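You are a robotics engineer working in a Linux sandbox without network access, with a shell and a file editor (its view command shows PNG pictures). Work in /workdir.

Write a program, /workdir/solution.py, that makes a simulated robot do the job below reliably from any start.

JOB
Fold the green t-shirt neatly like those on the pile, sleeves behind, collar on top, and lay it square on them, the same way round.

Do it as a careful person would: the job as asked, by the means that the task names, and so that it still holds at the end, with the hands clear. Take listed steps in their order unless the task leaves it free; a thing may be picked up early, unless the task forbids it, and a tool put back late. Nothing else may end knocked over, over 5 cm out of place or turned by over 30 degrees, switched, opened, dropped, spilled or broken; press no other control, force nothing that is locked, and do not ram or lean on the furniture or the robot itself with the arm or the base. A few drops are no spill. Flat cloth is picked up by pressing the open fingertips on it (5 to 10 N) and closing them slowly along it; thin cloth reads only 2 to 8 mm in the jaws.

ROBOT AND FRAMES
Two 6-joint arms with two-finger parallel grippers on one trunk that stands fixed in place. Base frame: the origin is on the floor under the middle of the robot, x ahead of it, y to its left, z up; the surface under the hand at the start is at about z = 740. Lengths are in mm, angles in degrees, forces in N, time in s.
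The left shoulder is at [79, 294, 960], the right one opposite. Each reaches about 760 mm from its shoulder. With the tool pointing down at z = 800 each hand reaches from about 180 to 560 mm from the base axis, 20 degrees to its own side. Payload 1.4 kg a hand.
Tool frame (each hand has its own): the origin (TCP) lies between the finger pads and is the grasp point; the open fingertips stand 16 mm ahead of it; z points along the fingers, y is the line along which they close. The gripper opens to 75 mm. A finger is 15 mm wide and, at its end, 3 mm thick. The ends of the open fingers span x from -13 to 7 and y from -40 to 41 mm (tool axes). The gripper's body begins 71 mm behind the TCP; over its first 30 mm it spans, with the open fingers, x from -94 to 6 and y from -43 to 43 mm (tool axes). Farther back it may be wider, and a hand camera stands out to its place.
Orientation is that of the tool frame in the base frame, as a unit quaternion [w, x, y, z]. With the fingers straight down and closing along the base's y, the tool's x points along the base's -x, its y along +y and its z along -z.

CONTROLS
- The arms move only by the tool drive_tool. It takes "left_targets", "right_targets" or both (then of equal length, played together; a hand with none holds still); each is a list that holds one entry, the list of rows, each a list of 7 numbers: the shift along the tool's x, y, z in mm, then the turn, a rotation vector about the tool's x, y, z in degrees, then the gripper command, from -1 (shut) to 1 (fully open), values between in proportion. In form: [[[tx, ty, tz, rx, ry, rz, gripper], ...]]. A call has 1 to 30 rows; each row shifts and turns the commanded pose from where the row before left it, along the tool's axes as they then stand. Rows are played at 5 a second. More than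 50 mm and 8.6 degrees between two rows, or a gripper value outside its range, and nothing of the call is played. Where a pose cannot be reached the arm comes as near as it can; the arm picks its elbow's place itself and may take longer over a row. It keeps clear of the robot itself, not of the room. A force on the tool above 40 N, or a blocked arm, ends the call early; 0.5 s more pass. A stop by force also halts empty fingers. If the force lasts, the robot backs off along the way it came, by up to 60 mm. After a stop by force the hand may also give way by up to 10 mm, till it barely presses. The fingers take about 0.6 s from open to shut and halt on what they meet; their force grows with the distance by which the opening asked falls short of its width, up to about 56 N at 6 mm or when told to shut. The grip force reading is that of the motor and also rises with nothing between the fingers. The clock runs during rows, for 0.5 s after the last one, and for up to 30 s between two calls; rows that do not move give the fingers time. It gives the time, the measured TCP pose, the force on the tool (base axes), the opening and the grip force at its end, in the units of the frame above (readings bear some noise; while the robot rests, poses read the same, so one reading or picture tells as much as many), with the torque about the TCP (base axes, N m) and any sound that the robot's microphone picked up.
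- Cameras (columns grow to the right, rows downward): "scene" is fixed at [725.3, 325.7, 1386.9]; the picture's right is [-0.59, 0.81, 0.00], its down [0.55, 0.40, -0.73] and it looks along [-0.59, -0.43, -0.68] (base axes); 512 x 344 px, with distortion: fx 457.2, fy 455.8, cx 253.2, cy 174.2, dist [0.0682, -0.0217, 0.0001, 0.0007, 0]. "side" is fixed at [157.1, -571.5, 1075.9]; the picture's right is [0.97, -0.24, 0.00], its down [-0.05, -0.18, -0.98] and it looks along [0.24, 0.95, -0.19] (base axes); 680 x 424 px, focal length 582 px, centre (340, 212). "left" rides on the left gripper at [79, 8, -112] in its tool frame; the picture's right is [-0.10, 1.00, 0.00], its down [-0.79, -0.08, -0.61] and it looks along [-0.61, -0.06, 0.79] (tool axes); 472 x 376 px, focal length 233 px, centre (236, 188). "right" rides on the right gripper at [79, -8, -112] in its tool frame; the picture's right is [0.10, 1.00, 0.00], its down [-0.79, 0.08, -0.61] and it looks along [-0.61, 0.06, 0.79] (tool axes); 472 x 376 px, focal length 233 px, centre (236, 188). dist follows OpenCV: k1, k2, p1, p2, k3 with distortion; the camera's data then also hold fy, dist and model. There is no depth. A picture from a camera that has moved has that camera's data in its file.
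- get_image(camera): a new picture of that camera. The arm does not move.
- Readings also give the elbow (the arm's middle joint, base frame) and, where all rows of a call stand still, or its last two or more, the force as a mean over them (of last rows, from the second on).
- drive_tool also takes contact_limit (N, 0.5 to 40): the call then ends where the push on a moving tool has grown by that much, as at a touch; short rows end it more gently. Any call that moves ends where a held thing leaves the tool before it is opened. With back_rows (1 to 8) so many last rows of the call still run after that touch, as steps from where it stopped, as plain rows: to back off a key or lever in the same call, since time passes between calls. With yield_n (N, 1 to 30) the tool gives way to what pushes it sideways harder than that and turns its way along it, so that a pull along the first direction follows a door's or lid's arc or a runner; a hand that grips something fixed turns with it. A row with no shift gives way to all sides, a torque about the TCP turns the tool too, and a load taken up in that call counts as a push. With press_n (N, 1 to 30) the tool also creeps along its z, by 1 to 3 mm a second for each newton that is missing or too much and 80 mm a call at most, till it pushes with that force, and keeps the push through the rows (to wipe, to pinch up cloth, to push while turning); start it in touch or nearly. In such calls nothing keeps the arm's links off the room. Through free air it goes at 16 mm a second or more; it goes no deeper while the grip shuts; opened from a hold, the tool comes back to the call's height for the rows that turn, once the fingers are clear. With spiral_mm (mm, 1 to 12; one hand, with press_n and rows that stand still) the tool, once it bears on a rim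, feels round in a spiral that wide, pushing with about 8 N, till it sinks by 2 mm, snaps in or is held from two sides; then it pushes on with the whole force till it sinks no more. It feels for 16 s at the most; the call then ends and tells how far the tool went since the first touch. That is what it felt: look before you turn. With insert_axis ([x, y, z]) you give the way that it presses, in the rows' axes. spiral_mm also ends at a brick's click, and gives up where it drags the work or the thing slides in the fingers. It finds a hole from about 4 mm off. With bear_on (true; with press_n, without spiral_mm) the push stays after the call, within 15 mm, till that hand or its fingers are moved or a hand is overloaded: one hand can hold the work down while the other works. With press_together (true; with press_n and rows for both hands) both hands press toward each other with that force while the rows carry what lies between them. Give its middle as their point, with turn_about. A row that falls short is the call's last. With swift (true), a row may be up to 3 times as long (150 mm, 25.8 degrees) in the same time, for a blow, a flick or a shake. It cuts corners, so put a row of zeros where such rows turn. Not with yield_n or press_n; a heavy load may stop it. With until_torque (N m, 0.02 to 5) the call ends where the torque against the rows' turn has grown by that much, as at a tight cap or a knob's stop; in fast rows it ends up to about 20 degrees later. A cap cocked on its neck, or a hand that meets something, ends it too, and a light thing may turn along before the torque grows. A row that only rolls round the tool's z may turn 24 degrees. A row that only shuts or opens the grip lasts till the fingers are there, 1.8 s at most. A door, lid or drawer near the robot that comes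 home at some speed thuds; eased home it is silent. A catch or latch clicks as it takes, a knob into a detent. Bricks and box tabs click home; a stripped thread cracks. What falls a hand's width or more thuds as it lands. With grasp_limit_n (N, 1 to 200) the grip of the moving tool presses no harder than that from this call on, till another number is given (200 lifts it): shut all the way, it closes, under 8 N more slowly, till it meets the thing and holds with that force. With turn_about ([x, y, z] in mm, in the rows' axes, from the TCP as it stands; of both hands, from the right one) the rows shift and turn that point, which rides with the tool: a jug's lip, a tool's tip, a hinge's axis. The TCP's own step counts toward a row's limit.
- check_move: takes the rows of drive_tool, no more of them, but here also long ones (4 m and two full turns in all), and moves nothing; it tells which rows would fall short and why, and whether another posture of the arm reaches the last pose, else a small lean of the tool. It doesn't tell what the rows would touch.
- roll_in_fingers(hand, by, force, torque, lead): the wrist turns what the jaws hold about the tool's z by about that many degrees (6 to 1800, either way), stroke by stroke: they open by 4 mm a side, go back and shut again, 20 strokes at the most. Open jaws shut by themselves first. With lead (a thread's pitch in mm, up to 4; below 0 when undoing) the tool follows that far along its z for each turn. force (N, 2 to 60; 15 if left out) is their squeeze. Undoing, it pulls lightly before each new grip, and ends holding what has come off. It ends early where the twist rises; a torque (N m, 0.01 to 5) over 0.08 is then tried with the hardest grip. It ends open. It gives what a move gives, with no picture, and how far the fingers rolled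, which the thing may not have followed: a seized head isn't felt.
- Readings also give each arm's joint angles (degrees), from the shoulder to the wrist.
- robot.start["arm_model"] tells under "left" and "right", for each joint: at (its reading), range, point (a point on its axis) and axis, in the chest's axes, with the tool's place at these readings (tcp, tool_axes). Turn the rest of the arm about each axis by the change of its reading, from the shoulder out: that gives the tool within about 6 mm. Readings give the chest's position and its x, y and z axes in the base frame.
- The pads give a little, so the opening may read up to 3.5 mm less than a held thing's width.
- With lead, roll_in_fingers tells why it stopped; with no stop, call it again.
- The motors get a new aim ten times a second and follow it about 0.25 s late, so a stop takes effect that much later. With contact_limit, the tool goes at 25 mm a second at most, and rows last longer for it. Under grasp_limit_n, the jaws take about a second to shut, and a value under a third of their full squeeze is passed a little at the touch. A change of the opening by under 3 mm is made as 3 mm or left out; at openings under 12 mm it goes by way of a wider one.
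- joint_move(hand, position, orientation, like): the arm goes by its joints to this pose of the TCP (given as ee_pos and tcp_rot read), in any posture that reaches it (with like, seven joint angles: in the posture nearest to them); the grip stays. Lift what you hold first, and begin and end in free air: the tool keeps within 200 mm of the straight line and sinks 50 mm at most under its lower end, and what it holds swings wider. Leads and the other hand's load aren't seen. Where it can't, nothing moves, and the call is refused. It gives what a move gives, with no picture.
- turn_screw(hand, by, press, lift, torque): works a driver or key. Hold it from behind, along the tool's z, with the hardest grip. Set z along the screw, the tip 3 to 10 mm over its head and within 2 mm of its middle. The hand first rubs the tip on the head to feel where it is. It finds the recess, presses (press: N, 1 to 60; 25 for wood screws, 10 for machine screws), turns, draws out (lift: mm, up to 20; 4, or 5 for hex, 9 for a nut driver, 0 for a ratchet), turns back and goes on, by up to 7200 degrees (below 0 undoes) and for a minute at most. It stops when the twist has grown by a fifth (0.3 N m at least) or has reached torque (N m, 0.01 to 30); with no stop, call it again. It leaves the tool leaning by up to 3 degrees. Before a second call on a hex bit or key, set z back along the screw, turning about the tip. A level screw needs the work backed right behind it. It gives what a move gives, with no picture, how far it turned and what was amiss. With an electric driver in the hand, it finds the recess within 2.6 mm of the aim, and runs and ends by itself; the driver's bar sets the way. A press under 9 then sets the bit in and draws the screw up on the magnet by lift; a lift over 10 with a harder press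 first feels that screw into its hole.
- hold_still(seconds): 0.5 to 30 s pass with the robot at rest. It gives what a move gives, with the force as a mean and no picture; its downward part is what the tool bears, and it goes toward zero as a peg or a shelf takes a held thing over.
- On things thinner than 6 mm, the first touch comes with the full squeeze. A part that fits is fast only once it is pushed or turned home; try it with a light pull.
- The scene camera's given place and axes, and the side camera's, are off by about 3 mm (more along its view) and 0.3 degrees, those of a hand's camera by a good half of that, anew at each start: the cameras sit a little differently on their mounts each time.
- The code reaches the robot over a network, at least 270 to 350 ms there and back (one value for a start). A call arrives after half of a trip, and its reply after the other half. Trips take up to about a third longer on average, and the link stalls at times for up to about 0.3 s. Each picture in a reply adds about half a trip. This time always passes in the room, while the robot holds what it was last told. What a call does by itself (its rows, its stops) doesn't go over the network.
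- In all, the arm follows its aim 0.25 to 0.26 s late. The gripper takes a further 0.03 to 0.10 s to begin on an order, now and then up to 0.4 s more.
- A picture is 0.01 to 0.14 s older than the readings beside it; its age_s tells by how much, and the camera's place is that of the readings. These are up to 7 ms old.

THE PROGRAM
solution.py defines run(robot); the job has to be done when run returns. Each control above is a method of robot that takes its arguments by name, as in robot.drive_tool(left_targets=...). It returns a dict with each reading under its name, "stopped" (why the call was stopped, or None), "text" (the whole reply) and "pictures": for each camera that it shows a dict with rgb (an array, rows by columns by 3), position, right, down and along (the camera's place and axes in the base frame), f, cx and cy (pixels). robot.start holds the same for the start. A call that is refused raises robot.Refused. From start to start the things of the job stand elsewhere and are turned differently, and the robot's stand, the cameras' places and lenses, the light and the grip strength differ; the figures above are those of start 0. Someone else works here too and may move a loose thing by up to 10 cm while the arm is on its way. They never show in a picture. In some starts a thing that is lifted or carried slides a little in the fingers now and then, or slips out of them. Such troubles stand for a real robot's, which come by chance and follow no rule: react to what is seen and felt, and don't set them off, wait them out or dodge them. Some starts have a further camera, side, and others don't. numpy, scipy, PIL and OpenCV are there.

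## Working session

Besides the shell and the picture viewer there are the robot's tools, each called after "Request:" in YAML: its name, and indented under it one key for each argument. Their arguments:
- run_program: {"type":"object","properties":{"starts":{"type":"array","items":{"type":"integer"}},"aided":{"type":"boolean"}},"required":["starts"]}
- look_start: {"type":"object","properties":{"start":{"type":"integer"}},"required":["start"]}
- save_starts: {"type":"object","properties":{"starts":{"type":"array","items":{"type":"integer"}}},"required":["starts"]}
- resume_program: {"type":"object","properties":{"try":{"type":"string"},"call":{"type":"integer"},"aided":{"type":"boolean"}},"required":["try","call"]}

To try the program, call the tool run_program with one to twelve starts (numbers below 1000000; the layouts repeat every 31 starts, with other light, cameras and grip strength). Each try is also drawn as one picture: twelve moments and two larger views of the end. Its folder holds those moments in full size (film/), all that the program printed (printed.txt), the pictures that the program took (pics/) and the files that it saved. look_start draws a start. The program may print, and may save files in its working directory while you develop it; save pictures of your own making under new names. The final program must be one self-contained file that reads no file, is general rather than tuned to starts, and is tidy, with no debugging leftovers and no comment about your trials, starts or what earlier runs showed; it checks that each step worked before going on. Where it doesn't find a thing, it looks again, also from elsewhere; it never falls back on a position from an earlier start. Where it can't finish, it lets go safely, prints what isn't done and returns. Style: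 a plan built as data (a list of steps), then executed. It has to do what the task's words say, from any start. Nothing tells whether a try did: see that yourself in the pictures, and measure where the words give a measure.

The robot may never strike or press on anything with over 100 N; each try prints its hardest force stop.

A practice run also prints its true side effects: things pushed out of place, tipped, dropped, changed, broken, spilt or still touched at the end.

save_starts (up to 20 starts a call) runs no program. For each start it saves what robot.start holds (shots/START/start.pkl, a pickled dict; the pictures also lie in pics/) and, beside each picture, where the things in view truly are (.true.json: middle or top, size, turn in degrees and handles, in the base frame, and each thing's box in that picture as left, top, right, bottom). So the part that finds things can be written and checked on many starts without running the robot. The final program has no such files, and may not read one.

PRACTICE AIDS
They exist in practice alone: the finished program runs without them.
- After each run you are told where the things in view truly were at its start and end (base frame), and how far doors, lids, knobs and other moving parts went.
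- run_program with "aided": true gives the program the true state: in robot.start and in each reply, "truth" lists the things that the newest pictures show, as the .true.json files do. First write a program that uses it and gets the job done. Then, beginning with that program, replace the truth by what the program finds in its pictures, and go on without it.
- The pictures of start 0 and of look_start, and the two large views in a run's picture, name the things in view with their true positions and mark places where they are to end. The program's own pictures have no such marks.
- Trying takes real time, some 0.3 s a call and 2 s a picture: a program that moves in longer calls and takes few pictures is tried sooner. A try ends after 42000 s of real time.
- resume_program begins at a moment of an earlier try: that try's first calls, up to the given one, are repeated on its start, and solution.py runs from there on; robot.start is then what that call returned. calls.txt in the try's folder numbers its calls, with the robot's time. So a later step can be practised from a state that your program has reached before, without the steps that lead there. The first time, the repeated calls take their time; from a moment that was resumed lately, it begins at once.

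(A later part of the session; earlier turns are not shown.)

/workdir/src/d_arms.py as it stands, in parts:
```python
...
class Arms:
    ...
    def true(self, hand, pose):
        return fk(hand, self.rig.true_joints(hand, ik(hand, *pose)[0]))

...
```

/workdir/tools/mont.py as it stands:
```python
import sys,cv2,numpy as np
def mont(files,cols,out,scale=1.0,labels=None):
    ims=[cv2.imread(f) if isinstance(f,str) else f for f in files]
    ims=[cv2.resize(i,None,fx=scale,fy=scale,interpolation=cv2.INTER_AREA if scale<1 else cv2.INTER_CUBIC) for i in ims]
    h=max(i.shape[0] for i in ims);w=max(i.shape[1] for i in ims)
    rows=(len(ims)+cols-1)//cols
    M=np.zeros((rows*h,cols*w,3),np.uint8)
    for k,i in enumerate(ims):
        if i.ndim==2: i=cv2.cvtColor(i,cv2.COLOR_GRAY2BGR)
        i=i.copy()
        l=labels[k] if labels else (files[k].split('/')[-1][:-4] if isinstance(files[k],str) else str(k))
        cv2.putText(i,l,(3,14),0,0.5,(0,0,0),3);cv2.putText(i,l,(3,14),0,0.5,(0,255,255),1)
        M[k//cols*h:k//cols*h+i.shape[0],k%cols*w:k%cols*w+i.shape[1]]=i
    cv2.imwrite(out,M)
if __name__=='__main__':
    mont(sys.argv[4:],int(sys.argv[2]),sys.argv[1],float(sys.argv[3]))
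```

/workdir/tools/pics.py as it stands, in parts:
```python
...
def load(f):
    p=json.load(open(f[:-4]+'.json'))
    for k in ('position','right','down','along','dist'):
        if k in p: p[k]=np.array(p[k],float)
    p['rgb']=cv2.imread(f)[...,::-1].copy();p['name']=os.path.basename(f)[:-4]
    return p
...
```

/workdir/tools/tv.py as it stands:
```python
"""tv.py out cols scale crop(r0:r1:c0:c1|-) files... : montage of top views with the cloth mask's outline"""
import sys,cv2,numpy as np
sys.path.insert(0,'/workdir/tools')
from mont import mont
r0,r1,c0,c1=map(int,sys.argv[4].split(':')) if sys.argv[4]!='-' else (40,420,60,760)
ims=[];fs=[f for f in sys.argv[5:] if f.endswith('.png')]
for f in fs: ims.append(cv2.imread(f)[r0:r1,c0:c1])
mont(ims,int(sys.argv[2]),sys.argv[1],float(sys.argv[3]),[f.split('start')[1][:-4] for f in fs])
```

```bash
cd /workdir && cat src/c_eyes.py; ls runs | tail -20; ls runs/030_start386
```

```text
# ---------------------------------------------------------------- pictures

# Outline of the open left gripper in its own camera, as slopes of the rays; the right one is its mirror image.
OWN_FINGERS = (np.array([(172, 160), (178, 178), (177, 300), (238, 298), (240, 270), (308, 265), (297, 150),
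                         (322, 175), (395, 225), (432, 275), (385, 340), (385, 400), (115, 400), (115, 335),
                         (66, 275), (110, 230), (152, 192)]) - [236., 188.]) / 233.4


class View:
    """One picture, with its camera's data and its colours measured against the table's wood."""

    def __init__(self, name, pic, wood):
        self.name, self.rgb = name, np.asarray(pic["rgb"])[..., :3]
        self.f = np.array([pic["f"], pic.get("fy", pic["f"])], float)
        self.centre = np.array([pic["cx"], pic["cy"]], float) - .5
        self.dist = np.asarray(pic.get("dist", np.zeros(5)), float)
        u, _, vt = np.linalg.svd(np.array([pic["right"], pic["down"], pic["along"]], float).T)
        self.told = self.pose = (np.array(pic["position"], float), u @ vt)
        a, b, light = self.chroma()
        woody = (a > .1) & (b < -.2) & (light > 50)
        if name not in wood and woody.sum() > 3000:
            wood[name] = (float(np.median(a[woody])), float(np.median(b[woody])))
        self.wood = wood.get(name, (.25, -.35))

    def chroma(self):
        im = cv2.GaussianBlur(self.rgb.astype(np.float32), (0, 0), .7) + 4
        return np.log(im[..., 0] / im[..., 1]), np.log(im[..., 2] / im[..., 1]), im[..., 1]

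    def unblocked(self):
        m = np.zeros(self.rgb.shape[:2], np.uint8)
        if self.name in HANDS:
            cv2.fillPoly(m, [np.int32(OWN_FINGERS * [SIGN[self.name], 1] * self.f + self.centre)], 1)
            m = cv2.dilate(m, np.ones((15, 15), np.uint8))
        return m == 0

    def classes(self):
        """Masks of wood, green cloth and yellow print."""
        a, b, light = self.chroma()
        a, b, free = a - self.wood[0], b - self.wood[1], self.unblocked()
        yellow = (b < -.22) & (a > -.22) & (light > 40) & free
        wood = (a > -.17) & (b - .7 * a < .2) & (light > 20) & ~yellow & free
        green = (a <= -.17) & (b + 1.1 * a < -.1) & (b < .24) & (light > 14) & ~yellow & free
        return wood, green, yellow

    def rays(self, uv):
        """Unit rays in the camera's frame."""
        if len(uv) == 0:
            return np.zeros((0, 3))
        K = np.array([[self.f[0], 0, self.centre[0]], [0, self.f[1], self.centre[1]], [0, 0, 1]])
        xy = cv2.undistortPoints(np.asarray(uv, float).reshape(-1, 1, 2), K, self.dist)[:, 0]
        d = np.c_[xy, np.ones(len(xy))]
        return d / np.linalg.norm(d, axis=1, keepdims=True)

    def project(self, points):
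        d = (points - self.pose[0].astype(points.dtype)) @ self.pose[1].astype(points.dtype)
        z = np.maximum(d[..., 2], 1)
        x, y = d[..., 0] / z, d[..., 1] / z
        r = np.minimum(x * x + y * y, 1.5)
        k1, k2, p1, p2, k3 = map(float, self.dist)
        x, y = x * k + 2 * p1 * x * y + p2 * (r + 2 * x * x), y * k + p1 * (r + 2 * y * y) + 2 * p2 * x * y
        uv = np.stack([x * float(self.f[0]) + float(self.centre[0]), y * float(self.f[1]) + float(self.centre[1])], -1)
        uv[(d[..., 2] < 20) | (r >= 1.5) & bool(self.dist.any())] = -99
        return uv

    def table_edges(self):
        """Rays to points on the rim of the wood, and to points one pixel outside them."""
        wood, green, yellow = self.classes()
        wood = cv2.morphologyEx(np.uint8(wood), cv2.MORPH_OPEN, np.ones((5, 5), np.uint8))
        n, label, stats, _ = cv2.connectedComponentsWithStats(wood)
        wood = np.isin(label, [i for i in range(1, n) if stats[i, 4] > 1500])
        green = cv2.morphologyEx(np.uint8(green), cv2.MORPH_OPEN, np.ones((4, 4), np.uint8))
        bad = cv2.dilate(green | np.uint8(~self.unblocked()), np.ones((9, 9), np.uint8)) > 0
        bad[:5] = bad[-5:] = bad[:, :5] = bad[:, -5:] = True
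        P, N = [np.zeros((0, 2))], [np.zeros((0, 2))]
        for c in cv2.findContours(np.uint8(wood), cv2.RETR_EXTERNAL, cv2.CHAIN_APPROX_NONE)[0]:
            c = c[:, 0]
            ahead, behind = np.roll(c, -6, 0), np.roll(c, 6, 0)
            span = np.linalg.norm(ahead - behind, axis=1)
            k = (np.linalg.norm(ahead + behind - 2 * c, axis=1) < 2.5) & (span > 8) & ~bad[c[:, 1], c[:, 0]]
            k &= np.arange(len(c)) % 6 == 0
            P.append(c[k])
            N.append((ahead - behind)[k][:, ::-1] * [-1, 1] / span[k, None])
        P, N, steps = np.vstack(P), np.vstack(N), np.arange(-4, 4.01, .25)
        im = cv2.GaussianBlur(self.rgb.astype(np.float32), (0, 0), .7)
        warm = im[..., 0] - im[..., 2] * np.exp(self.wood[0] - self.wood[1] - .46)
        across = P[:, None] + N[:, None] * steps[:, None]
        profile = sum(ndi.map_coordinates(warm, (across + N[:, None, ::-1] * [j, -j]).T[::-1], order=1).T
                      for j in (-2, 0, 2))
        fall = np.clip(-np.gradient(profile, axis=1), 0, None)
        fall = np.clip(fall - .5 * fall.max(1, keepdims=True, initial=0), 0, None) + 1e-9
        P = P + N * ((fall * steps).sum(1) / fall.sum(1))[:, None]
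        return self.rays(P), self.rays(P + N)


class Rig:
    """The hidden errors of arms and cameras, found by fitting the table's four edges in many pictures."""

    # near, far, right and left edge and turn of the table; per arm six joints and the camera's mount; scene camera
    PRIOR = np.r_[np.zeros(5), np.tile([0, -.1, 0, 0, 0, 0, 0, 0, 0, 0, 0, 0], 2), np.zeros(6)]
    SPREAD = np.r_[99, 99, 99, 99, .3, np.tile([.25, .5, .6, 2, 2, 4, 1, 1, 1, .12, .12, .12], 2), 2, 2, 2, .2, .2, .2]

    def __init__(self, start):
        self.x, self.wood, self.mount = self.PRIOR.copy(), {}, {}
        for h in HANDS:
            c, A = View(h, start["pictures"][h], self.wood).told
            R = quat(start[h + "_tcp_rot"])
            self.mount[h] = (R.T @ (c - start[h + "_ee_pos"]), R.T @ A)

    @property
    def table(self):
        return self.x[:4]

    def offsets(self, hand):
        return self.x[5:11] if hand == "left" else self.x[17:23]

    def true_joints(self, hand, q):
        return q + self.offsets(hand) + sag(hand, q)

    def read_joints(self, hand, q):
        q = q - self.offsets(hand)
        return q - sag(hand, q)

    def view(self, name, pic):
        v = View(name, pic, self.wood)
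        if name in HANDS:
            R = v.told[1] @ self.mount[name][1].T
            q = ik(name, v.told[0] - R @ self.mount[name][0], R)[0]
            v.joints = q + sag(name, q)
        v.own = {"left": np.r_[5:17], "right": np.r_[17:29]}.get(name, np.r_[29:35])
        v.pose = self.camera(v, self.x[v.own])
        return v

    def camera(self, v, z):
        if v.name not in HANDS:
            return v.told[0] + z[:3], turn(z[3:], np.linalg.norm(z[3:])) @ v.told[1]
        p, R = fk(v.name, v.joints + z[:6])
        place, axes = self.mount[v.name]
        return p + R @ (place + z[6:9]), R @ turn(z[9:], np.linalg.norm(z[9:])) @ axes

    @staticmethod
    def outside(pose, rays, table):
        """By what angle each ray passes outside each of the table's four edges."""
        Z = turn(UP, table[4])
        at = np.array([[table[0] - 500, 0, 0], [table[1] - 500, 0, 0], [0, table[2], 0], [0, table[3], 0]]) @ Z.T
        along = np.array([Z[:, 1], -Z[:, 1], -Z[:, 0], Z[:, 0]])
        n = np.cross(along, at + [500, 0, TABLE_Z] - pose[0])
        return rays @ pose[1].T @ (n / np.linalg.norm(n, axis=1, keepdims=True)).T

    @staticmethod
    def on_table(pose, rays):
        d = rays @ pose[1].T
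        return pose[0][:2] + d[:, :2] * ((TABLE_Z - pose[0][2]) / np.minimum(d[:, 2], -1e-3))[:, None]

    def fit(self, views):
        """Returns the share of rim points that the fit explains."""
        seen = [(v, *v.table_edges()) for v in views]
        seen = [s for s in seen if len(s[1]) > 5]
        if len(seen) < 6:
            return 0.
        at = np.vstack([self.on_table(v.told, d) for v, d, _ in seen])
        out = np.vstack([self.on_table(v.told, e) for v, _, e in seen]) - at
        out /= np.linalg.norm(out, axis=1, keepdims=True) + 1e-9
        x = self.PRIOR.copy()
        for k, (axis, sign) in enumerate(((0, -1), (0, 1), (1, -1), (1, 1))):
            beyond = ((at - [500, 0])[:, axis] * sign > 200) & (np.abs(at).max(1) < 1200)
            side = at[(out[:, axis] * sign > .8) & beyond, axis]
            if len(side) < 10:
                return 0.
            x[k] = side[np.argmax((np.abs(side[:, None] - side) < 30).sum(1))]
        prior = x.copy()
        for scale in (30, 20, 15, 10, 7, 5, 3, 2, 1.5, 1, 1, .7, .7, .7):
            H, g, misses = np.diag(self.SPREAD ** -2.), (x - prior) / self.SPREAD ** 2, []
            for v, d, e in seen:
                used = np.r_[0:5, v.own]
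                z = x[used]
                pose = self.camera(v, z[5:])
                r = v.f[0] * self.outside(pose, d, z)
                facing = v.f[0] * self.outside(pose, e, z) - r
                miss = np.abs(r) + 1e3 * (facing < .5 * np.abs(facing).max())
                spot = self.on_table(pose, d)
                passing = spot + (pose[0][:2] - spot) * (STAND[1] - TABLE_Z) / (pose[0][2] - TABLE_Z)
                hidden = (passing[:, 0] < STAND[0] + 8) & (np.abs(passing[:, 1]) < STAND[2] + 20)
                rows, edge = np.arange(len(d)), miss.argmin(1)
                miss, r = miss[rows, edge], r[rows, edge]
                w = (1 + (miss / scale) ** 2) ** -2 / max(scale, 1) ** 2 * np.where(hidden, .01, 1)
                J = np.array([v.f[0] * self.outside(self.camera(v, z[5:] + dz[5:]), d, z + dz)[rows, edge] - r
                              for dz in np.eye(len(z)) * 1e-3]).T * 1e3
                H[np.ix_(used, used)] += J.T @ (J * w[:, None])
                g[used] += J.T @ (w * r)
                misses.append(miss[~hidden])
            x -= np.linalg.solve(H, g)
        self.x = x
        for v in views:
            v.pose = self.camera(v, x[v.own])
        return float(np.mean(np.concatenate(misses) < 1.))


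class TopView:
    """Several pictures laid together on a level plane; rows run toward the robot, columns to its right."""

    CELL, X0, Y0, SHAPE = 2., 960., 760., (430, 830)

    def __init__(self, views, table, z=TABLE_Z + 3):
        rows, cols = np.indices(self.SHAPE, dtype=np.float32)
        grid = np.stack([self.X0 - self.CELL * rows, self.Y0 - self.CELL * cols, np.full_like(rows, z)], -1)
        X, Y = grid[..., 0], grid[..., 1]
        self.table = (X > table[0] - 10) & (X < table[1]) & (Y > table[2] - 30) & (Y < table[3] + 10)
        votes = np.zeros(self.SHAPE + (3,), np.float32)
        for v in views:
            inner = cv2.distanceTransform(np.pad(np.uint8(v.unblocked()), 1), cv2.DIST_L2, 3)[1:-1, 1:-1]
            layers = np.dstack([*v.classes(), np.minimum(inner / 10, 1)]).astype(np.float32)
            layers = cv2.remap(layers, v.project(grid), None, cv2.INTER_LINEAR)
            ray = grid - np.float32(v.pose[0])
            far = np.linalg.norm(ray, axis=-1)
            weight = layers[..., 3] * (np.abs(ray[..., 2]) / far) ** 6 * (2.2 * v.f[0] / far) ** 2
            votes += np.float32(weight[..., None] * layers[..., :3])
        wood, cloth = votes[..., 0], votes[..., 1] + votes[..., 2]
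        self.seen = wood + cloth > .02
        mask = np.uint8((cloth > 1.3 * wood) & (cloth > .01) & self.table)
        mask = cv2.morphologyEx(mask, cv2.MORPH_CLOSE, disc(3))
        self.cloth = cv2.morphologyEx(np.uint8(ndi.binary_fill_holes(mask)), cv2.MORPH_OPEN, disc(2)) > 0
        self.print = (votes[..., 2] > .4 * (wood + cloth)) & ndi.binary_erosion(self.cloth, iterations=3)

    def covers(self, eye, height):
        """What the cloth may hide if it stands this high, seen by an eye at a place and a height over the plane."""
        maps = [cv2.getRotationMatrix2D(tuple(self.cell(eye[:2])), 0, eye[2] / max(eye[2] - dz, 30))
                for dz in np.linspace(0, height, 5)]
        return np.any([cv2.warpAffine(np.uint8(self.cloth), M, self.SHAPE[::-1]) for M in maps], axis=0)

    @classmethod
    def cell(cls, xy):
        """Column and row of points."""
        xy = np.asarray(xy, float)
        return np.stack([cls.Y0 - xy[..., 1], cls.X0 - xy[..., 0]], -1) / cls.CELL

    @classmethod
    def place(cls, cells):
        cells = np.asarray(cells, float)
        return np.stack([cls.X0 - cls.CELL * cells[..., 1], cls.Y0 - cls.CELL * cells[..., 0]], -1)


def disc(radius):
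    return cv2.getStructuringElement(cv2.MORPH_ELLIPSE, (2 * radius + 1, 2 * radius + 1))
028_start314
028_start315
028_start316
028_start317
028_start318
028_start319
028_start320
028_start321
029_start322
029_start323
029_start341
029_start349
030_start322
030_start349
030_start386
030_start387
030_start388
030_start389
030_start391
030_start392
calls.txt
film
film.png
log.txt
pics
printed.txt
rig.pkl
solution.py
step1.pkl
step2.pkl
step3.pkl
step4.pkl
step5.pkl
step6.pkl
top00_calibrate.npz
top00_calibrate.png
top01_draw_heap_near.npz
top01_draw_heap_near.png
top02_spread.npz
top02_spread.png
top03_fold_sides.npz
top03_fold_sides.png
top04_fold_across.npz
top04_fold_across.png
```

```bash
cd /workdir && python3 tools/tv.py v/a.png 3 1.0 60:380:100:560 $(for s in 349 386 387 388 389 392; do ls runs/030_start$s/top*_fold_sides.png | tail -1; done) && python3 tools/tv.py v/b.png 3 1.5 110:380:180:480 $(for s in 349 386 387 388 389 392; do ls runs/030_start$s/top*_fold_across.png | tail -1; done); ls runs/030_start322
```

```text
calls.txt
film
film.png
log.txt
pics
printed.txt
rig.pkl
solution.py
step1.pkl
step2.pkl
step3.pkl
step4.pkl
top00_calibrate.npz
top00_calibrate.png
top01_spread.npz
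top01_spread.png
top02_fold_sides.npz
top02_fold_sides.png
top03_fold_sides.npz
top03_fold_sides.png
top04_fold_sides.npz
top04_fold_sides.png
top05_fold_sides.npz
top05_fold_sides.png
```

View /workdir/v/a.png

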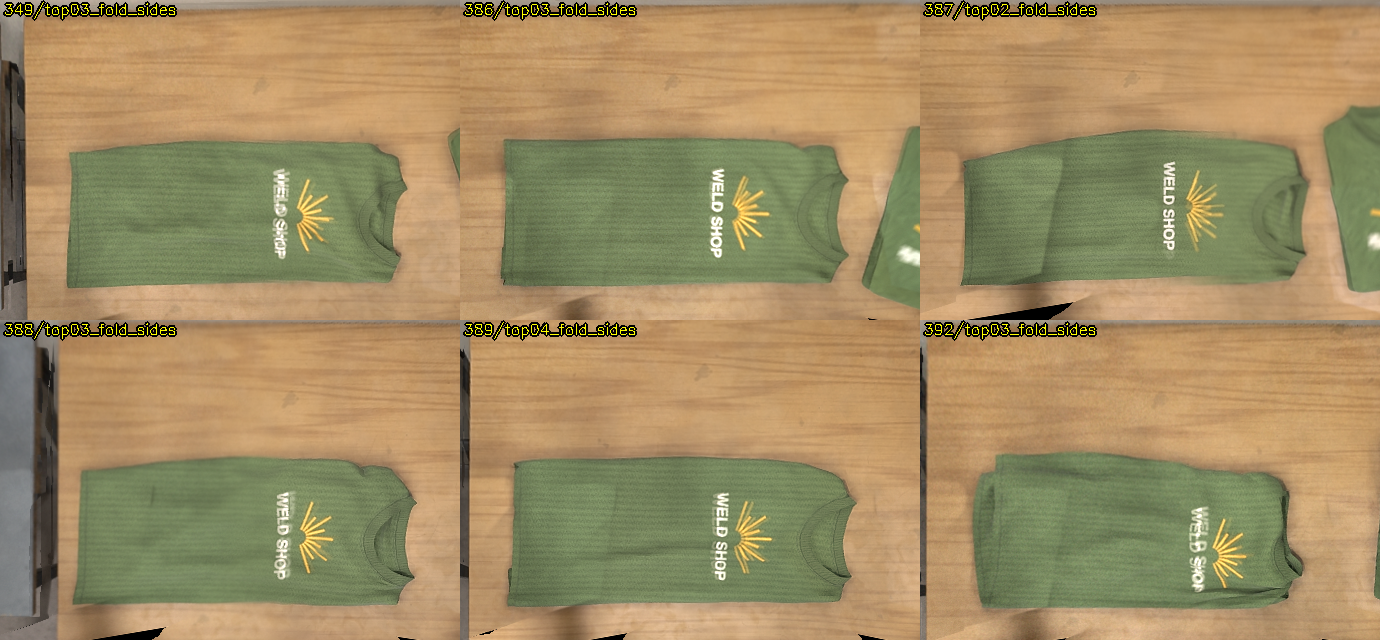

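View /workdir/v/b.png

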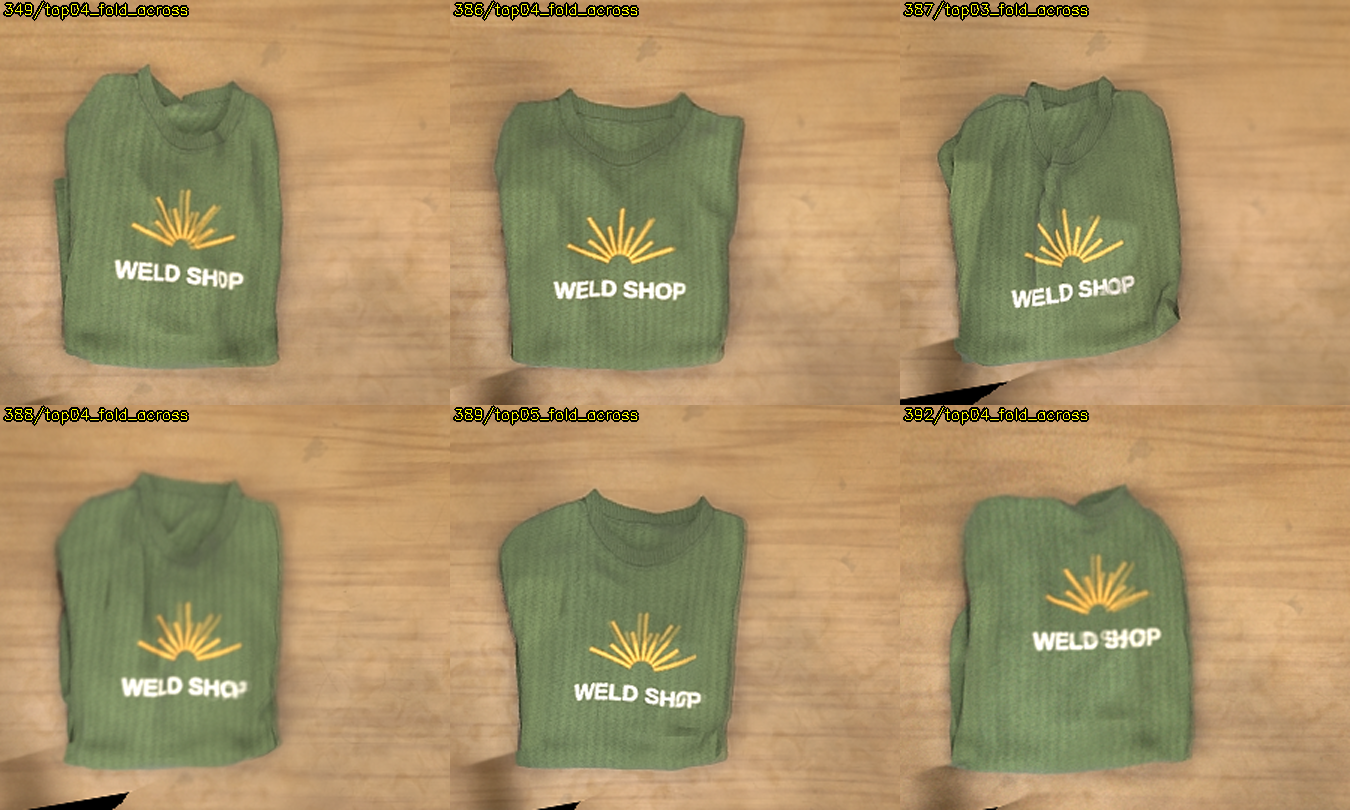

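```bash
cd /workdir && sed -n '/== make_room/,/== draw/p' runs/030_start391/log.txt | cut -c1-230; echo; sed -n '/== make_room/,/== draw/p' runs/030_start389/log.txt | cut -c1-230; echo; grep -h "^body\|^pile" runs/030_start3{22,49,86,87,88,89,92}/log.txt | awk '/^body/{print}' | uniq | head -30; cat runs/030_start386/printed.txt | tail -5; cat tools/dry.py
```

```text
== make_room
pile [373, -344] -179 L335 W274 neck1 fill0.96
heap [[334, -140], [511, 246], [286, 220]] 75 reach 708 area 81256
c46 43s r3 n2     
c47 45s r1 n5      | r [390, -343, 899] l21 e[6, 1, 7] F[0, 0, 3] g75.0
c49 48s r2 n6      | r [394, -315, 813] l37 e[-7, -5, 21] F[-7, -1, 6] g74.8
c50 49s r2 n1      | r [394, -315, 812] l37 e[0, -5, 28] F[-3, -1, 10] g74.8
c51 53s r6 n42 ['right hand out of reach, approached as far as the arm can: row 17 (row 17: joint 4, 6 at its end (1 is at the shoulder); short by ']  SLACK -58   | r [386, -279, 812] l39 e[-10, -34, 33] F[2, -6, 11] g74.8
c52 57s r67 n39 ['right hand out of reach, approached as far as the arm can: row 16 (row 16: joint 6 at its end (1 is at the shoulder); short by 4.0']  SLACK -58   | r [401, -127, 812] l35 e[-21, 33, 46] F[-7, -8, 14] g74.5
c53 59s r16 n33 ['right hand out of reach, approached as far as the arm can: row 5 (row 5: joint 6 at its end (1 is at the shoulder); short by 4.0 m']  SLACK -58   | r [398, -132, 809] l34 e[13, 114, 25] F[6, -2, 20] g74.3
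c54 60s r2 n35 ['right hand out of reach, approached as far as the arm can: row 1 (row 1: joint 6 at its end (1 is at the shoulder); short by 9.0 m']  SLACK -58   | r [396, -133, 809] l33 e[34, 185, 14] F[6, 0, 21] g74.3
c55 61s r2 n36 ['right hand out of reach, approached as far as the arm can: row 1 (row 1: joint 6 at its end (1 is at the shoulder); short by 9.0 m']  SLACK -58   | r [397, -136, 809] l33 e[47, 187, 10] F[6, 3, 20] g74.3
c56 62s r2 n35 ['right hand out of reach, approached as far as the arm can: row 1 (row 1: joint 6 at its end (1 is at the shoulder); short by 4.0 m']  SLACK -58   | r [398, -136, 809] l33 e[-85, 57, -33] F[-1, 1, 20] g74.3
CHECKPOINT 2 call 56 wall 154
== draw_heap_near

== make_room
pile [532, -421] 9 L348 W278 neck5 fill0.97
heap [[482, -230], [592, 179], [375, 127]] 85 reach 716 area 82836
c46 42s r3 n2     
c47 44s r2 n7      | r [528, -419, 904] l20 e[1, 3, 8] F[-4, 1, 1] g75.1
c49 46s r1 n4      | r [531, -421, 813] l20 e[4, 1, 9] F[-1, 1, 3] g75.1
c50 48s r1 n1      | r [530, -422, 800] l20 e[3, 0, 8] F[0, 0, 3] g75.1
c51 48s r1 n1      | r [532, -423, 794] l21 e[5, -1, 14] F[3, -2, 2] g75.1
c52 50s r2 n1      | r [534, -423, 792] l21 e[7, -1, 24] F[-4, 1, 8] g75.1
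c53 53s r5 n13      | r [566, -536, 793] l23 e[18, 15, 27] F[-13, 12, 6] g74.8
c54 54s r2 n2      | r [559, -558, 794] l24 e[25, 11, 28] F[9, -2, 5] g75.1
c55 55s r2 n1      | r [558, -558, 794] l26 e[30, 3, 28] F[10, -3, 6] g75.1
c56 56s r1 n1      | r [557, -557, 795] l27 e[35, -5, 29] F[11, -5, 6] g74.8
c57 57s r2 n1      | r [556, -556, 796] l29 e[39, -11, 30] F[10, -6, 4] g74.8
c58 59s r2 n4      | r [536, -542, 838] l16 e[-1, -1, -2] F[-7, 3, 1] g75.1
CHECKPOINT 2 call 58 wall 71
== draw_heap_near

body [352, 473] -100 fit 0.91 area 0.75
body [321, 375] -95 fit 1.00 area 0.79
body [333, 474] -96 fit 0.98 area 0.85
body [345, 474] -98 fit 1.00 area 0.83
body [341, 265] -98 fit 1.00 area 0.79
body [306, 348] -94 fit 0.98 area 0.87
body [351, 376] -99 fit 1.00 area 0.74
span 546; span 667; strip [417, 128] -90 L682 W287 neck-14 fill0.98; packet [434, 179] 0 L366 W302 neck-13 fill0.95
"""dry.py layout... : runs the dev build of solution.py against a fake robot and a fake world"""
import sys,os,pickle,time,numpy as np,cv2,io,contextlib
from scipy.spatial.transform import Rotation as Rot
src=open('/workdir/solution.py').read();LAY=pickle.load(open('/workdir/layouts.pkl','rb'));S=pickle.load(open('/workdir/shapes.pkl','rb'))
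for n in map(int,sys.argv[1:]) if sys.argv[1:] else sorted(LAY):
    d=f'/tmp/dry/x_start{n}';os.makedirs(d,exist_ok=True);os.chdir(d);open('log.txt','w')
    G={'__name__':'sol'};exec(compile(src,'solution.py','exec'),G);L=LAY[n%31];spin=G['spin'];step=G['STEP']
    st=pickle.load(open(f'/workdir/shots/{n%31}/start.pkl','rb'));W=dict(shirt=L['heap'].copy(),pile=L['pile'].copy(),awake=0)
    class Fake:
        class Refused(Exception): pass
        start=dict(st);clock=0
        pose={h:(np.array(st[h+'_ee_pos'],float),G['quat'](st[h+'_tcp_rot'])) for h in G['HANDS']};gap={'left':75,'right':75}
        def reply(s,text=''):
            r=dict(s.start,clock=s.clock,stopped=None,text=text)
            for h,(p,R) in s.pose.items():
                q=Rot.from_matrix(R).as_quat();r[h+'_ee_pos']=list(p);r[h+'_tcp_rot']=[q[3],*q[:3]];r[h+'_finger_gap']=s.gap[h]
            return r
        def drive_tool(s,**k):
            m=3 if k.get('swift') else 1;was=dict(s.pose)
            for h in G['HANDS']:
                if h+'_targets' not in k: continue
                rows=k[h+'_targets'][0];assert 1<=len(rows)<=30
                for r in rows:
                    assert np.linalg.norm(r[:3])<=50*m and np.linalg.norm(r[3:6])<=8.6*m and -1<=r[6]<=1,r
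                    p,R=s.pose[h];s.pose[h]=(p+R@r[:3],R@Rot.from_rotvec(r[3:6],degrees=True).as_matrix());s.gap[h]=max(6,37.5*(1+r[6]))
            s.clock+=.2*len(rows)+.8
            if min(s.gap.values())<10: W['awake']+=.2*len(rows)+.8
            (p0,R0),(p1,R1)=was['right'],s.pose['right'];t0,t1=p0+16*R0[:,2],p1+16*R1[:,2]
            if step[0] in('fetch_pile','make_room') and max(t0[2],t1[2])<765: W['pile']+=[*(t1-t0)[:2],G['yaw_of'](R1)-G['yaw_of'](R0)]
            if step[0]=='return_pile' and max(t0[2],t1[2])<748: y=G['yaw_of'](R1)-90;W['pile']=np.r_[t1[:2]-148*G['compass'](y+90),y]
            return s.reply()
        def hold_still(s,seconds): s.clock+=seconds;return s.reply()
        def get_image(s,camera): return dict(stopped=None,text='',clock=s.clock,pictures={camera:st['pictures'][camera]})
    def top(self,views,table,z=743):
        c=W['pile'];self.cloth=G['footprint'](c[:2]+S['pile']@spin(c[2]).T)
        if W['shirt'] is not None: self.cloth|=G['footprint'](W['shirt'])
        self.seen=np.ones_like(self.cloth);self.print=G['footprint'](G['Frame'](c[:2] if W['shirt'] is None else W['shirt'].mean(0),0).box(50,100))
    G['TopView'].__init__=top
    G['Rig'].fit=lambda self,V:(self.x.__setitem__(slice(0,4),L['table']),.9)[1]
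    H=G['Hands'];span,tips,release,haul=H.span,H.tips,H.release,H.haul
    H.span=lambda s:min(span(s),556 if step[0]=='spread' else 640)
    H.tips=lambda s,h:np.maximum(tips(s,h),[-1e9,-1e9,779 if step[0] in('fetch_pile','make_room') else 0])
    def hauled(s,tracks):
        a={h:s.tips(h)[:2] for h in tracks};haul(s,tracks)
        if step[0]=='draw_heap_near':
            sh=s.tips('right')[:2]-a['right'];ax=ax0=G['heading'](W['shirt'].mean(0)-a['right'])
            for _ in range(8): ax-=np.degrees(G['compass'](ax+90)@sh/8/350)
            W['shirt']=a['right']+sh+(W['shirt']-a['right'])@spin(ax-ax0).T
        if step[0]=='fold_sides' and list(tracks)==['left']: W['shirt']=S['dragged']+s.tips('left')[:2]-[440,570]
    def released(s,*hands,**k):
        m=(s.at('left')[0]+s.at('right')[0])[:2]/2;release(s,*hands,**k);W['awake']+=5
        W['shirt']={'spread':S['body']+m-[690,130],'fold_sides':S['strip']+m-[288,150],'fold_across':S['packet']+m-[300,120],'stack':None}.get(step[0],W['shirt'])
    H.haul,H.release=hauled,released
    t=time.time();f=Fake();o=io.StringIO()
    with contextlib.redirect_stdout(o): G['run'](f)
    flags=[];cur=''
    import re
    for l in open('log.txt'):
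        if l.startswith('=='): cur=l[3:-1]
        flags+=['%s:%s %s'%(cur,l.split()[0],m) for m in re.findall(r'(?:NEAR|SLACK|LOWX|DIP) -?\d+',l)]
    flags=[x for x in flags if 'DIP 877' not in x and 'SLACK -1' != x[-8:]]
    print(n,'sim',round(f.clock),'awake',round(W['awake']),'cpu',round(time.time()-t),flags,re.sub(r'(span|strip|packet) [^;]*;','',o.getvalue()).strip()[-330:],flush=True)
```

```bash
cd /workdir && python3 - <<'E'
import json,glob
d=json.load(open('shots/0/pics/000_scene.true.json')) if glob.glob('shots/0/pics/000_scene.true.json') else None
print(json.dumps(d)[:1500])
E
python3 tools/tv.py v/a.png 3 1.0 40:400:100:560 $(for s in 349 386 387 388 389 392; do ls runs/030_start$s/top*_spread.png | tail -1; done)
```

```text
{"time_s": 0.0, "things": [{"name": "green t-shirt", "centre": [424.0, 78.0, 761.0], "corners": [[355.0, -146.0, 750.0], [509.0, -30.0, 753.0], [542.0, 249.0, 741.0], [332.0, 219.0, 746.0]], "top_z": 818.0, "own_corners": [[334.0, 193.0, 741.0], [448.0, 83.0, 745.0], [302.0, 122.0, 744.0], [417.0, 260.0, 741.0]], "lies_open": 0.24, "neck": [537.0, 116.0, 741.0], "box": [145, 210, 364, 349]}]}
```

View /workdir/v/a.png

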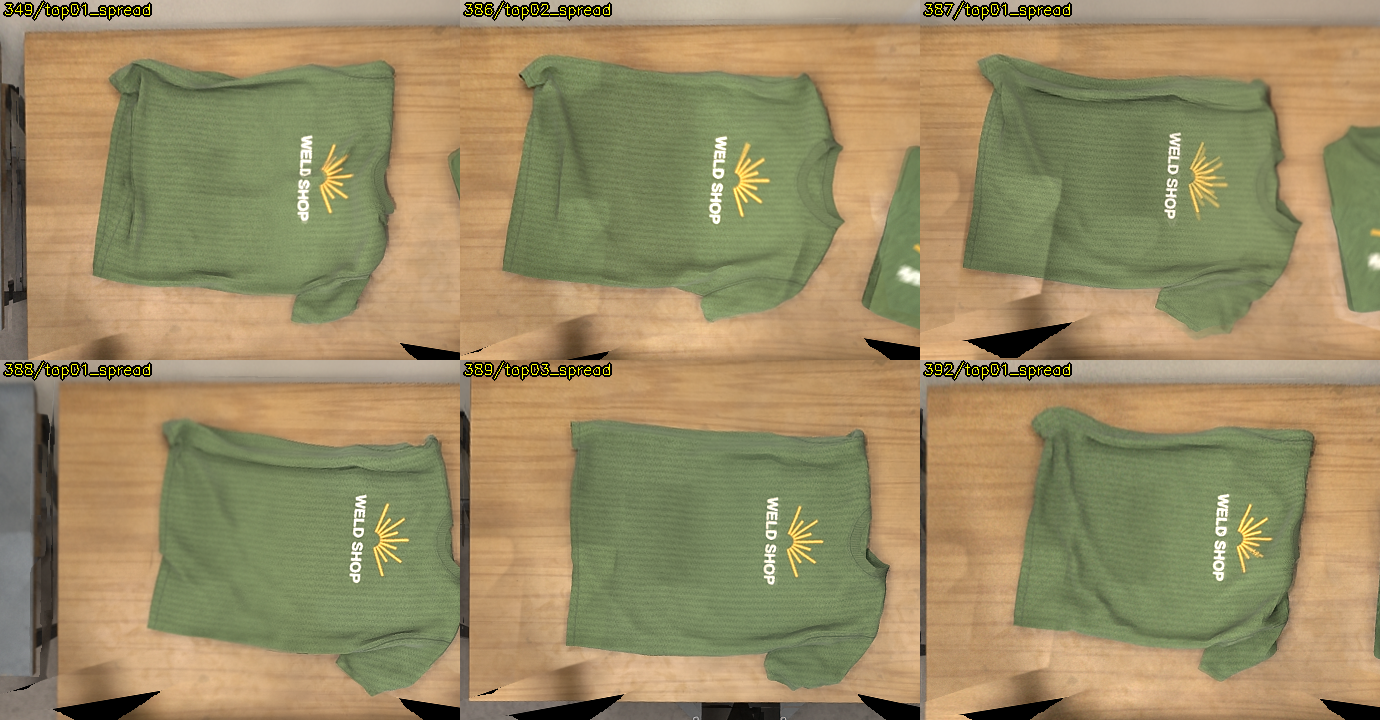

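```bash
cd /workdir && python3 - <<'E'
import json,glob
for s in (19,0,17):
  for f in sorted(glob.glob(f'shots/{s}/pics/*.true.json')):
    d=json.load(open(f))
    for t in d['things']:
        if t['name']!='green t-shirt': print(s,f[-20:],json.dumps(t)[:300])
E
python3 tools/tv.py v/b.png 2 1.0 - runs/030_start391/top00_calibrate.png runs/030_start391/top01*.png
```

```text
19 s/000_left.true.json {"name": "folded green t-shirt", "centre": [379.0, -349.0, 769.0], "size": [286.0, 372.0, 20.0], "yaw": -88.0, "tilt": 0, "foot_top_z": [760.0, 779.0]}
19 s/000_left.true.json {"name": "folded green t-shirt", "centre": [384.0, -344.0, 749.0], "size": [286.0, 372.0, 20.0], "yaw": -90.0, "tilt": 0, "foot_top_z": [736.0, 762.0], "box": [0, 186, 5, 204]}
19 /000_right.true.json {"name": "folded green t-shirt", "centre": [379.0, -349.0, 769.0], "size": [286.0, 372.0, 20.0], "yaw": -88.0, "tilt": 0, "foot_top_z": [760.0, 779.0], "box": [0, 0, 138, 225]}
19 /000_right.true.json {"name": "folded green t-shirt", "centre": [384.0, -344.0, 749.0], "size": [286.0, 372.0, 20.0], "yaw": -90.0, "tilt": 0, "foot_top_z": [736.0, 762.0], "box": [69, 0, 144, 183]}
19 /000_scene.true.json {"name": "folded green t-shirt", "centre": [379.0, -349.0, 769.0], "size": [286.0, 372.0, 20.0], "yaw": -88.0, "tilt": 0, "foot_top_z": [760.0, 779.0], "box": [-10, 195, 83, 351]}
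19 /000_scene.true.json {"name": "folded green t-shirt", "centre": [384.0, -344.0, 749.0], "size": [286.0, 372.0, 20.0], "yaw": -90.0, "tilt": 0, "foot_top_z": [736.0, 762.0], "box": [47, 202, 93, 350]}
19 s/000_side.true.json {"name": "folded green t-shirt", "centre": [379.0, -349.0, 769.0], "size": [286.0, 372.0, 20.0], "yaw": -88.0, "tilt": 0, "foot_top_z": [760.0, 779.0]}
19 s/000_side.true.json {"name": "folded green t-shirt", "centre": [384.0, -344.0, 749.0], "size": [286.0, 372.0, 20.0], "yaw": -90.0, "tilt": 0, "foot_top_z": [736.0, 762.0]}
17 s/000_left.true.json {"name": "folded green t-shirt", "centre": [544.0, -422.0, 769.0], "size": [286.0, 372.0, 20.0], "yaw": -79.0, "tilt": 0, "foot_top_z": [760.0, 779.0], "box": [0, 199, 66, 277]}
17 s/000_left.true.json {"name": "folded green t-shirt", "centre": [546.0, -411.0, 749.0], "size": [286.0, 372.0, 20.0], "yaw": -82.0, "tilt": 0, "foot_top_z": [736.0, 762.0], "box": [0, 180, 71, 256]}
17 /000_right.true.json {"name": "folded green t-shirt", "centre": [544.0, -422.0, 769.0], "size": [286.0, 372.0, 20.0], "yaw": -79.0, "tilt": 0, "foot_top_z": [760.0, 779.0], "box": [0, 113, 180, 256]}
17 /000_right.true.json {"name": "folded green t-shirt", "centre": [546.0, -411.0, 749.0], "size": [286.0, 372.0, 20.0], "yaw": -82.0, "tilt": 0, "foot_top_z": [736.0, 762.0], "box": [0, 105, 182, 246]}
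17 /000_scene.true.json {"name": "folded green t-shirt", "centre": [544.0, -422.0, 769.0], "size": [286.0, 372.0, 20.0], "yaw": -79.0, "tilt": 0, "foot_top_z": [760.0, 779.0], "box": [-10, 167, 89, 350]}
17 /000_scene.true.json {"name": "folded green t-shirt", "centre": [546.0, -411.0, 749.0], "size": [286.0, 372.0, 20.0], "yaw": -82.0, "tilt": 0, "foot_top_z": [736.0, 762.0], "box": [-10, 187, 98, 351]}
17 s/000_side.true.json {"name": "folded green t-shirt", "centre": [544.0, -422.0, 769.0], "size": [286.0, 372.0, 20.0], "yaw": -79.0, "tilt": 0, "foot_top_z": [760.0, 779.0], "box": [180, 169, 370, 228]}
17 s/000_side.true.json {"name": "folded green t-shirt", "centre": [546.0, -411.0, 749.0], "size": [286.0, 372.0, 20.0], "yaw": -82.0, "tilt": 0, "foot_top_z": [736.0, 762.0], "box": [183, 182, 373, 241]}
```

```bash
cd /workdir && python3 - <<'E'
import json,glob,pickle
LAY=pickle.load(open('layouts.pkl','rb'))
for s in range(31):
  P=None;H=None
  for f in sorted(glob.glob(f'shots/{s}/pics/*.true.json')):
    for t in json.load(open(f))['things']:
        if t['name']!='green t-shirt' and t['centre'][2]>760: P=t
        if t['name']=='green t-shirt': H=t
  print(s,P and (P['centre'][:2],P['yaw']+90),'heap',H and H['centre'][:2],'table',[round(v) for v in LAY[s]['table']] if s in LAY else '')
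E
python3 - <<'E'
import sys;sys.path.insert(0,'/workdir/tools')
import cv2,numpy as np
from mont import mont
ims=[cv2.imread(f'/workdir/runs/030_start{s}/top00_calibrate.png')[100:420,300:760] for s in (391,389,386,349)]
mont(ims,2,'/workdir/v/b.png',1.4,['391','389','386','349'])
E
```

```text
0 None heap [424.0, 78.0] table [193, 888, -708, 589]
1 ([423.0, -490.0], 3.0) heap [406.0, 56.0] table [191, 887, -751, 551]
2 ([462.0, -370.0], -6.0) heap [455.0, 87.0] table [187, 881, -701, 591]
3 ([451.0, -436.0], 14.0) heap [458.0, 9.0] table [175, 871, -754, 542]
4 ([439.0, -482.0], 10.0) heap [377.0, 16.0] table [143, 831, -790, 502]
5 ([495.0, -450.0], -11.0) heap [442.0, 91.0] table [135, 830, -696, 600]
6 ([454.0, -556.0], -5.0) heap [434.0, 30.0] table [138, 834, -801, 502]
7 ([482.0, -489.0], 8.0) heap [358.0, -4.0] table [141, 834, -797, 500]
8 None heap [389.0, -13.0] table [134, 825, -793, 508]
9 ([484.0, -427.0], 15.0) heap [399.0, -26.0] table [192, 886, -754, 543]
10 ([505.0, -499.0], -7.0) heap [438.0, -28.0] table [133, 832, -800, 500]
11 ([461.0, -612.0], 1.0) heap [506.0, -82.0] table [239, 934, -849, 450]
12 ([495.0, -426.0], -17.0) heap [407.0, 17.0] table [140, 834, -746, 546]
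13 ([508.0, -455.0], 14.0) heap [369.0, 40.0] table [136, 835, -702, 596]
14 ([405.0, -431.0], -16.0) heap [376.0, 50.0] table [137, 834, -696, 605]
15 ([477.0, -406.0], 12.0) heap [364.0, 48.0] table [128, 832, -706, 598]
16 None heap [411.0, -57.0] table [141, 837, -848, 446]
17 ([544.0, -422.0], 11.0) heap [491.0, 13.0] table [195, 891, -752, 542]
18 None heap [439.0, 131.0] table 
19 ([379.0, -349.0], 2.0) heap [390.0, 89.0] table [146, 842, -645, 649]
20 None heap [355.0, 61.0] table [139, 835, -750, 549]
21 ([473.0, -454.0], -4.0) heap [429.0, -30.0] table 
22 ([431.0, -467.0], -10.0) heap [380.0, -19.0] table 
23 ([549.0, -432.0], 10.0) heap [493.0, 41.0] table 
24 ([443.0, -401.0], -16.0) heap [347.0, 154.0] table 
25 None heap [492.0, 54.0] table 
26 None heap [483.0, -79.0] table 
27 None heap [459.0, 71.0] table 
28 ([426.0, -602.0], -2.0) heap [438.0, -93.0] table 
29 None heap [414.0, 71.0] table 
30 None heap [497.0, -3.0] table 
```

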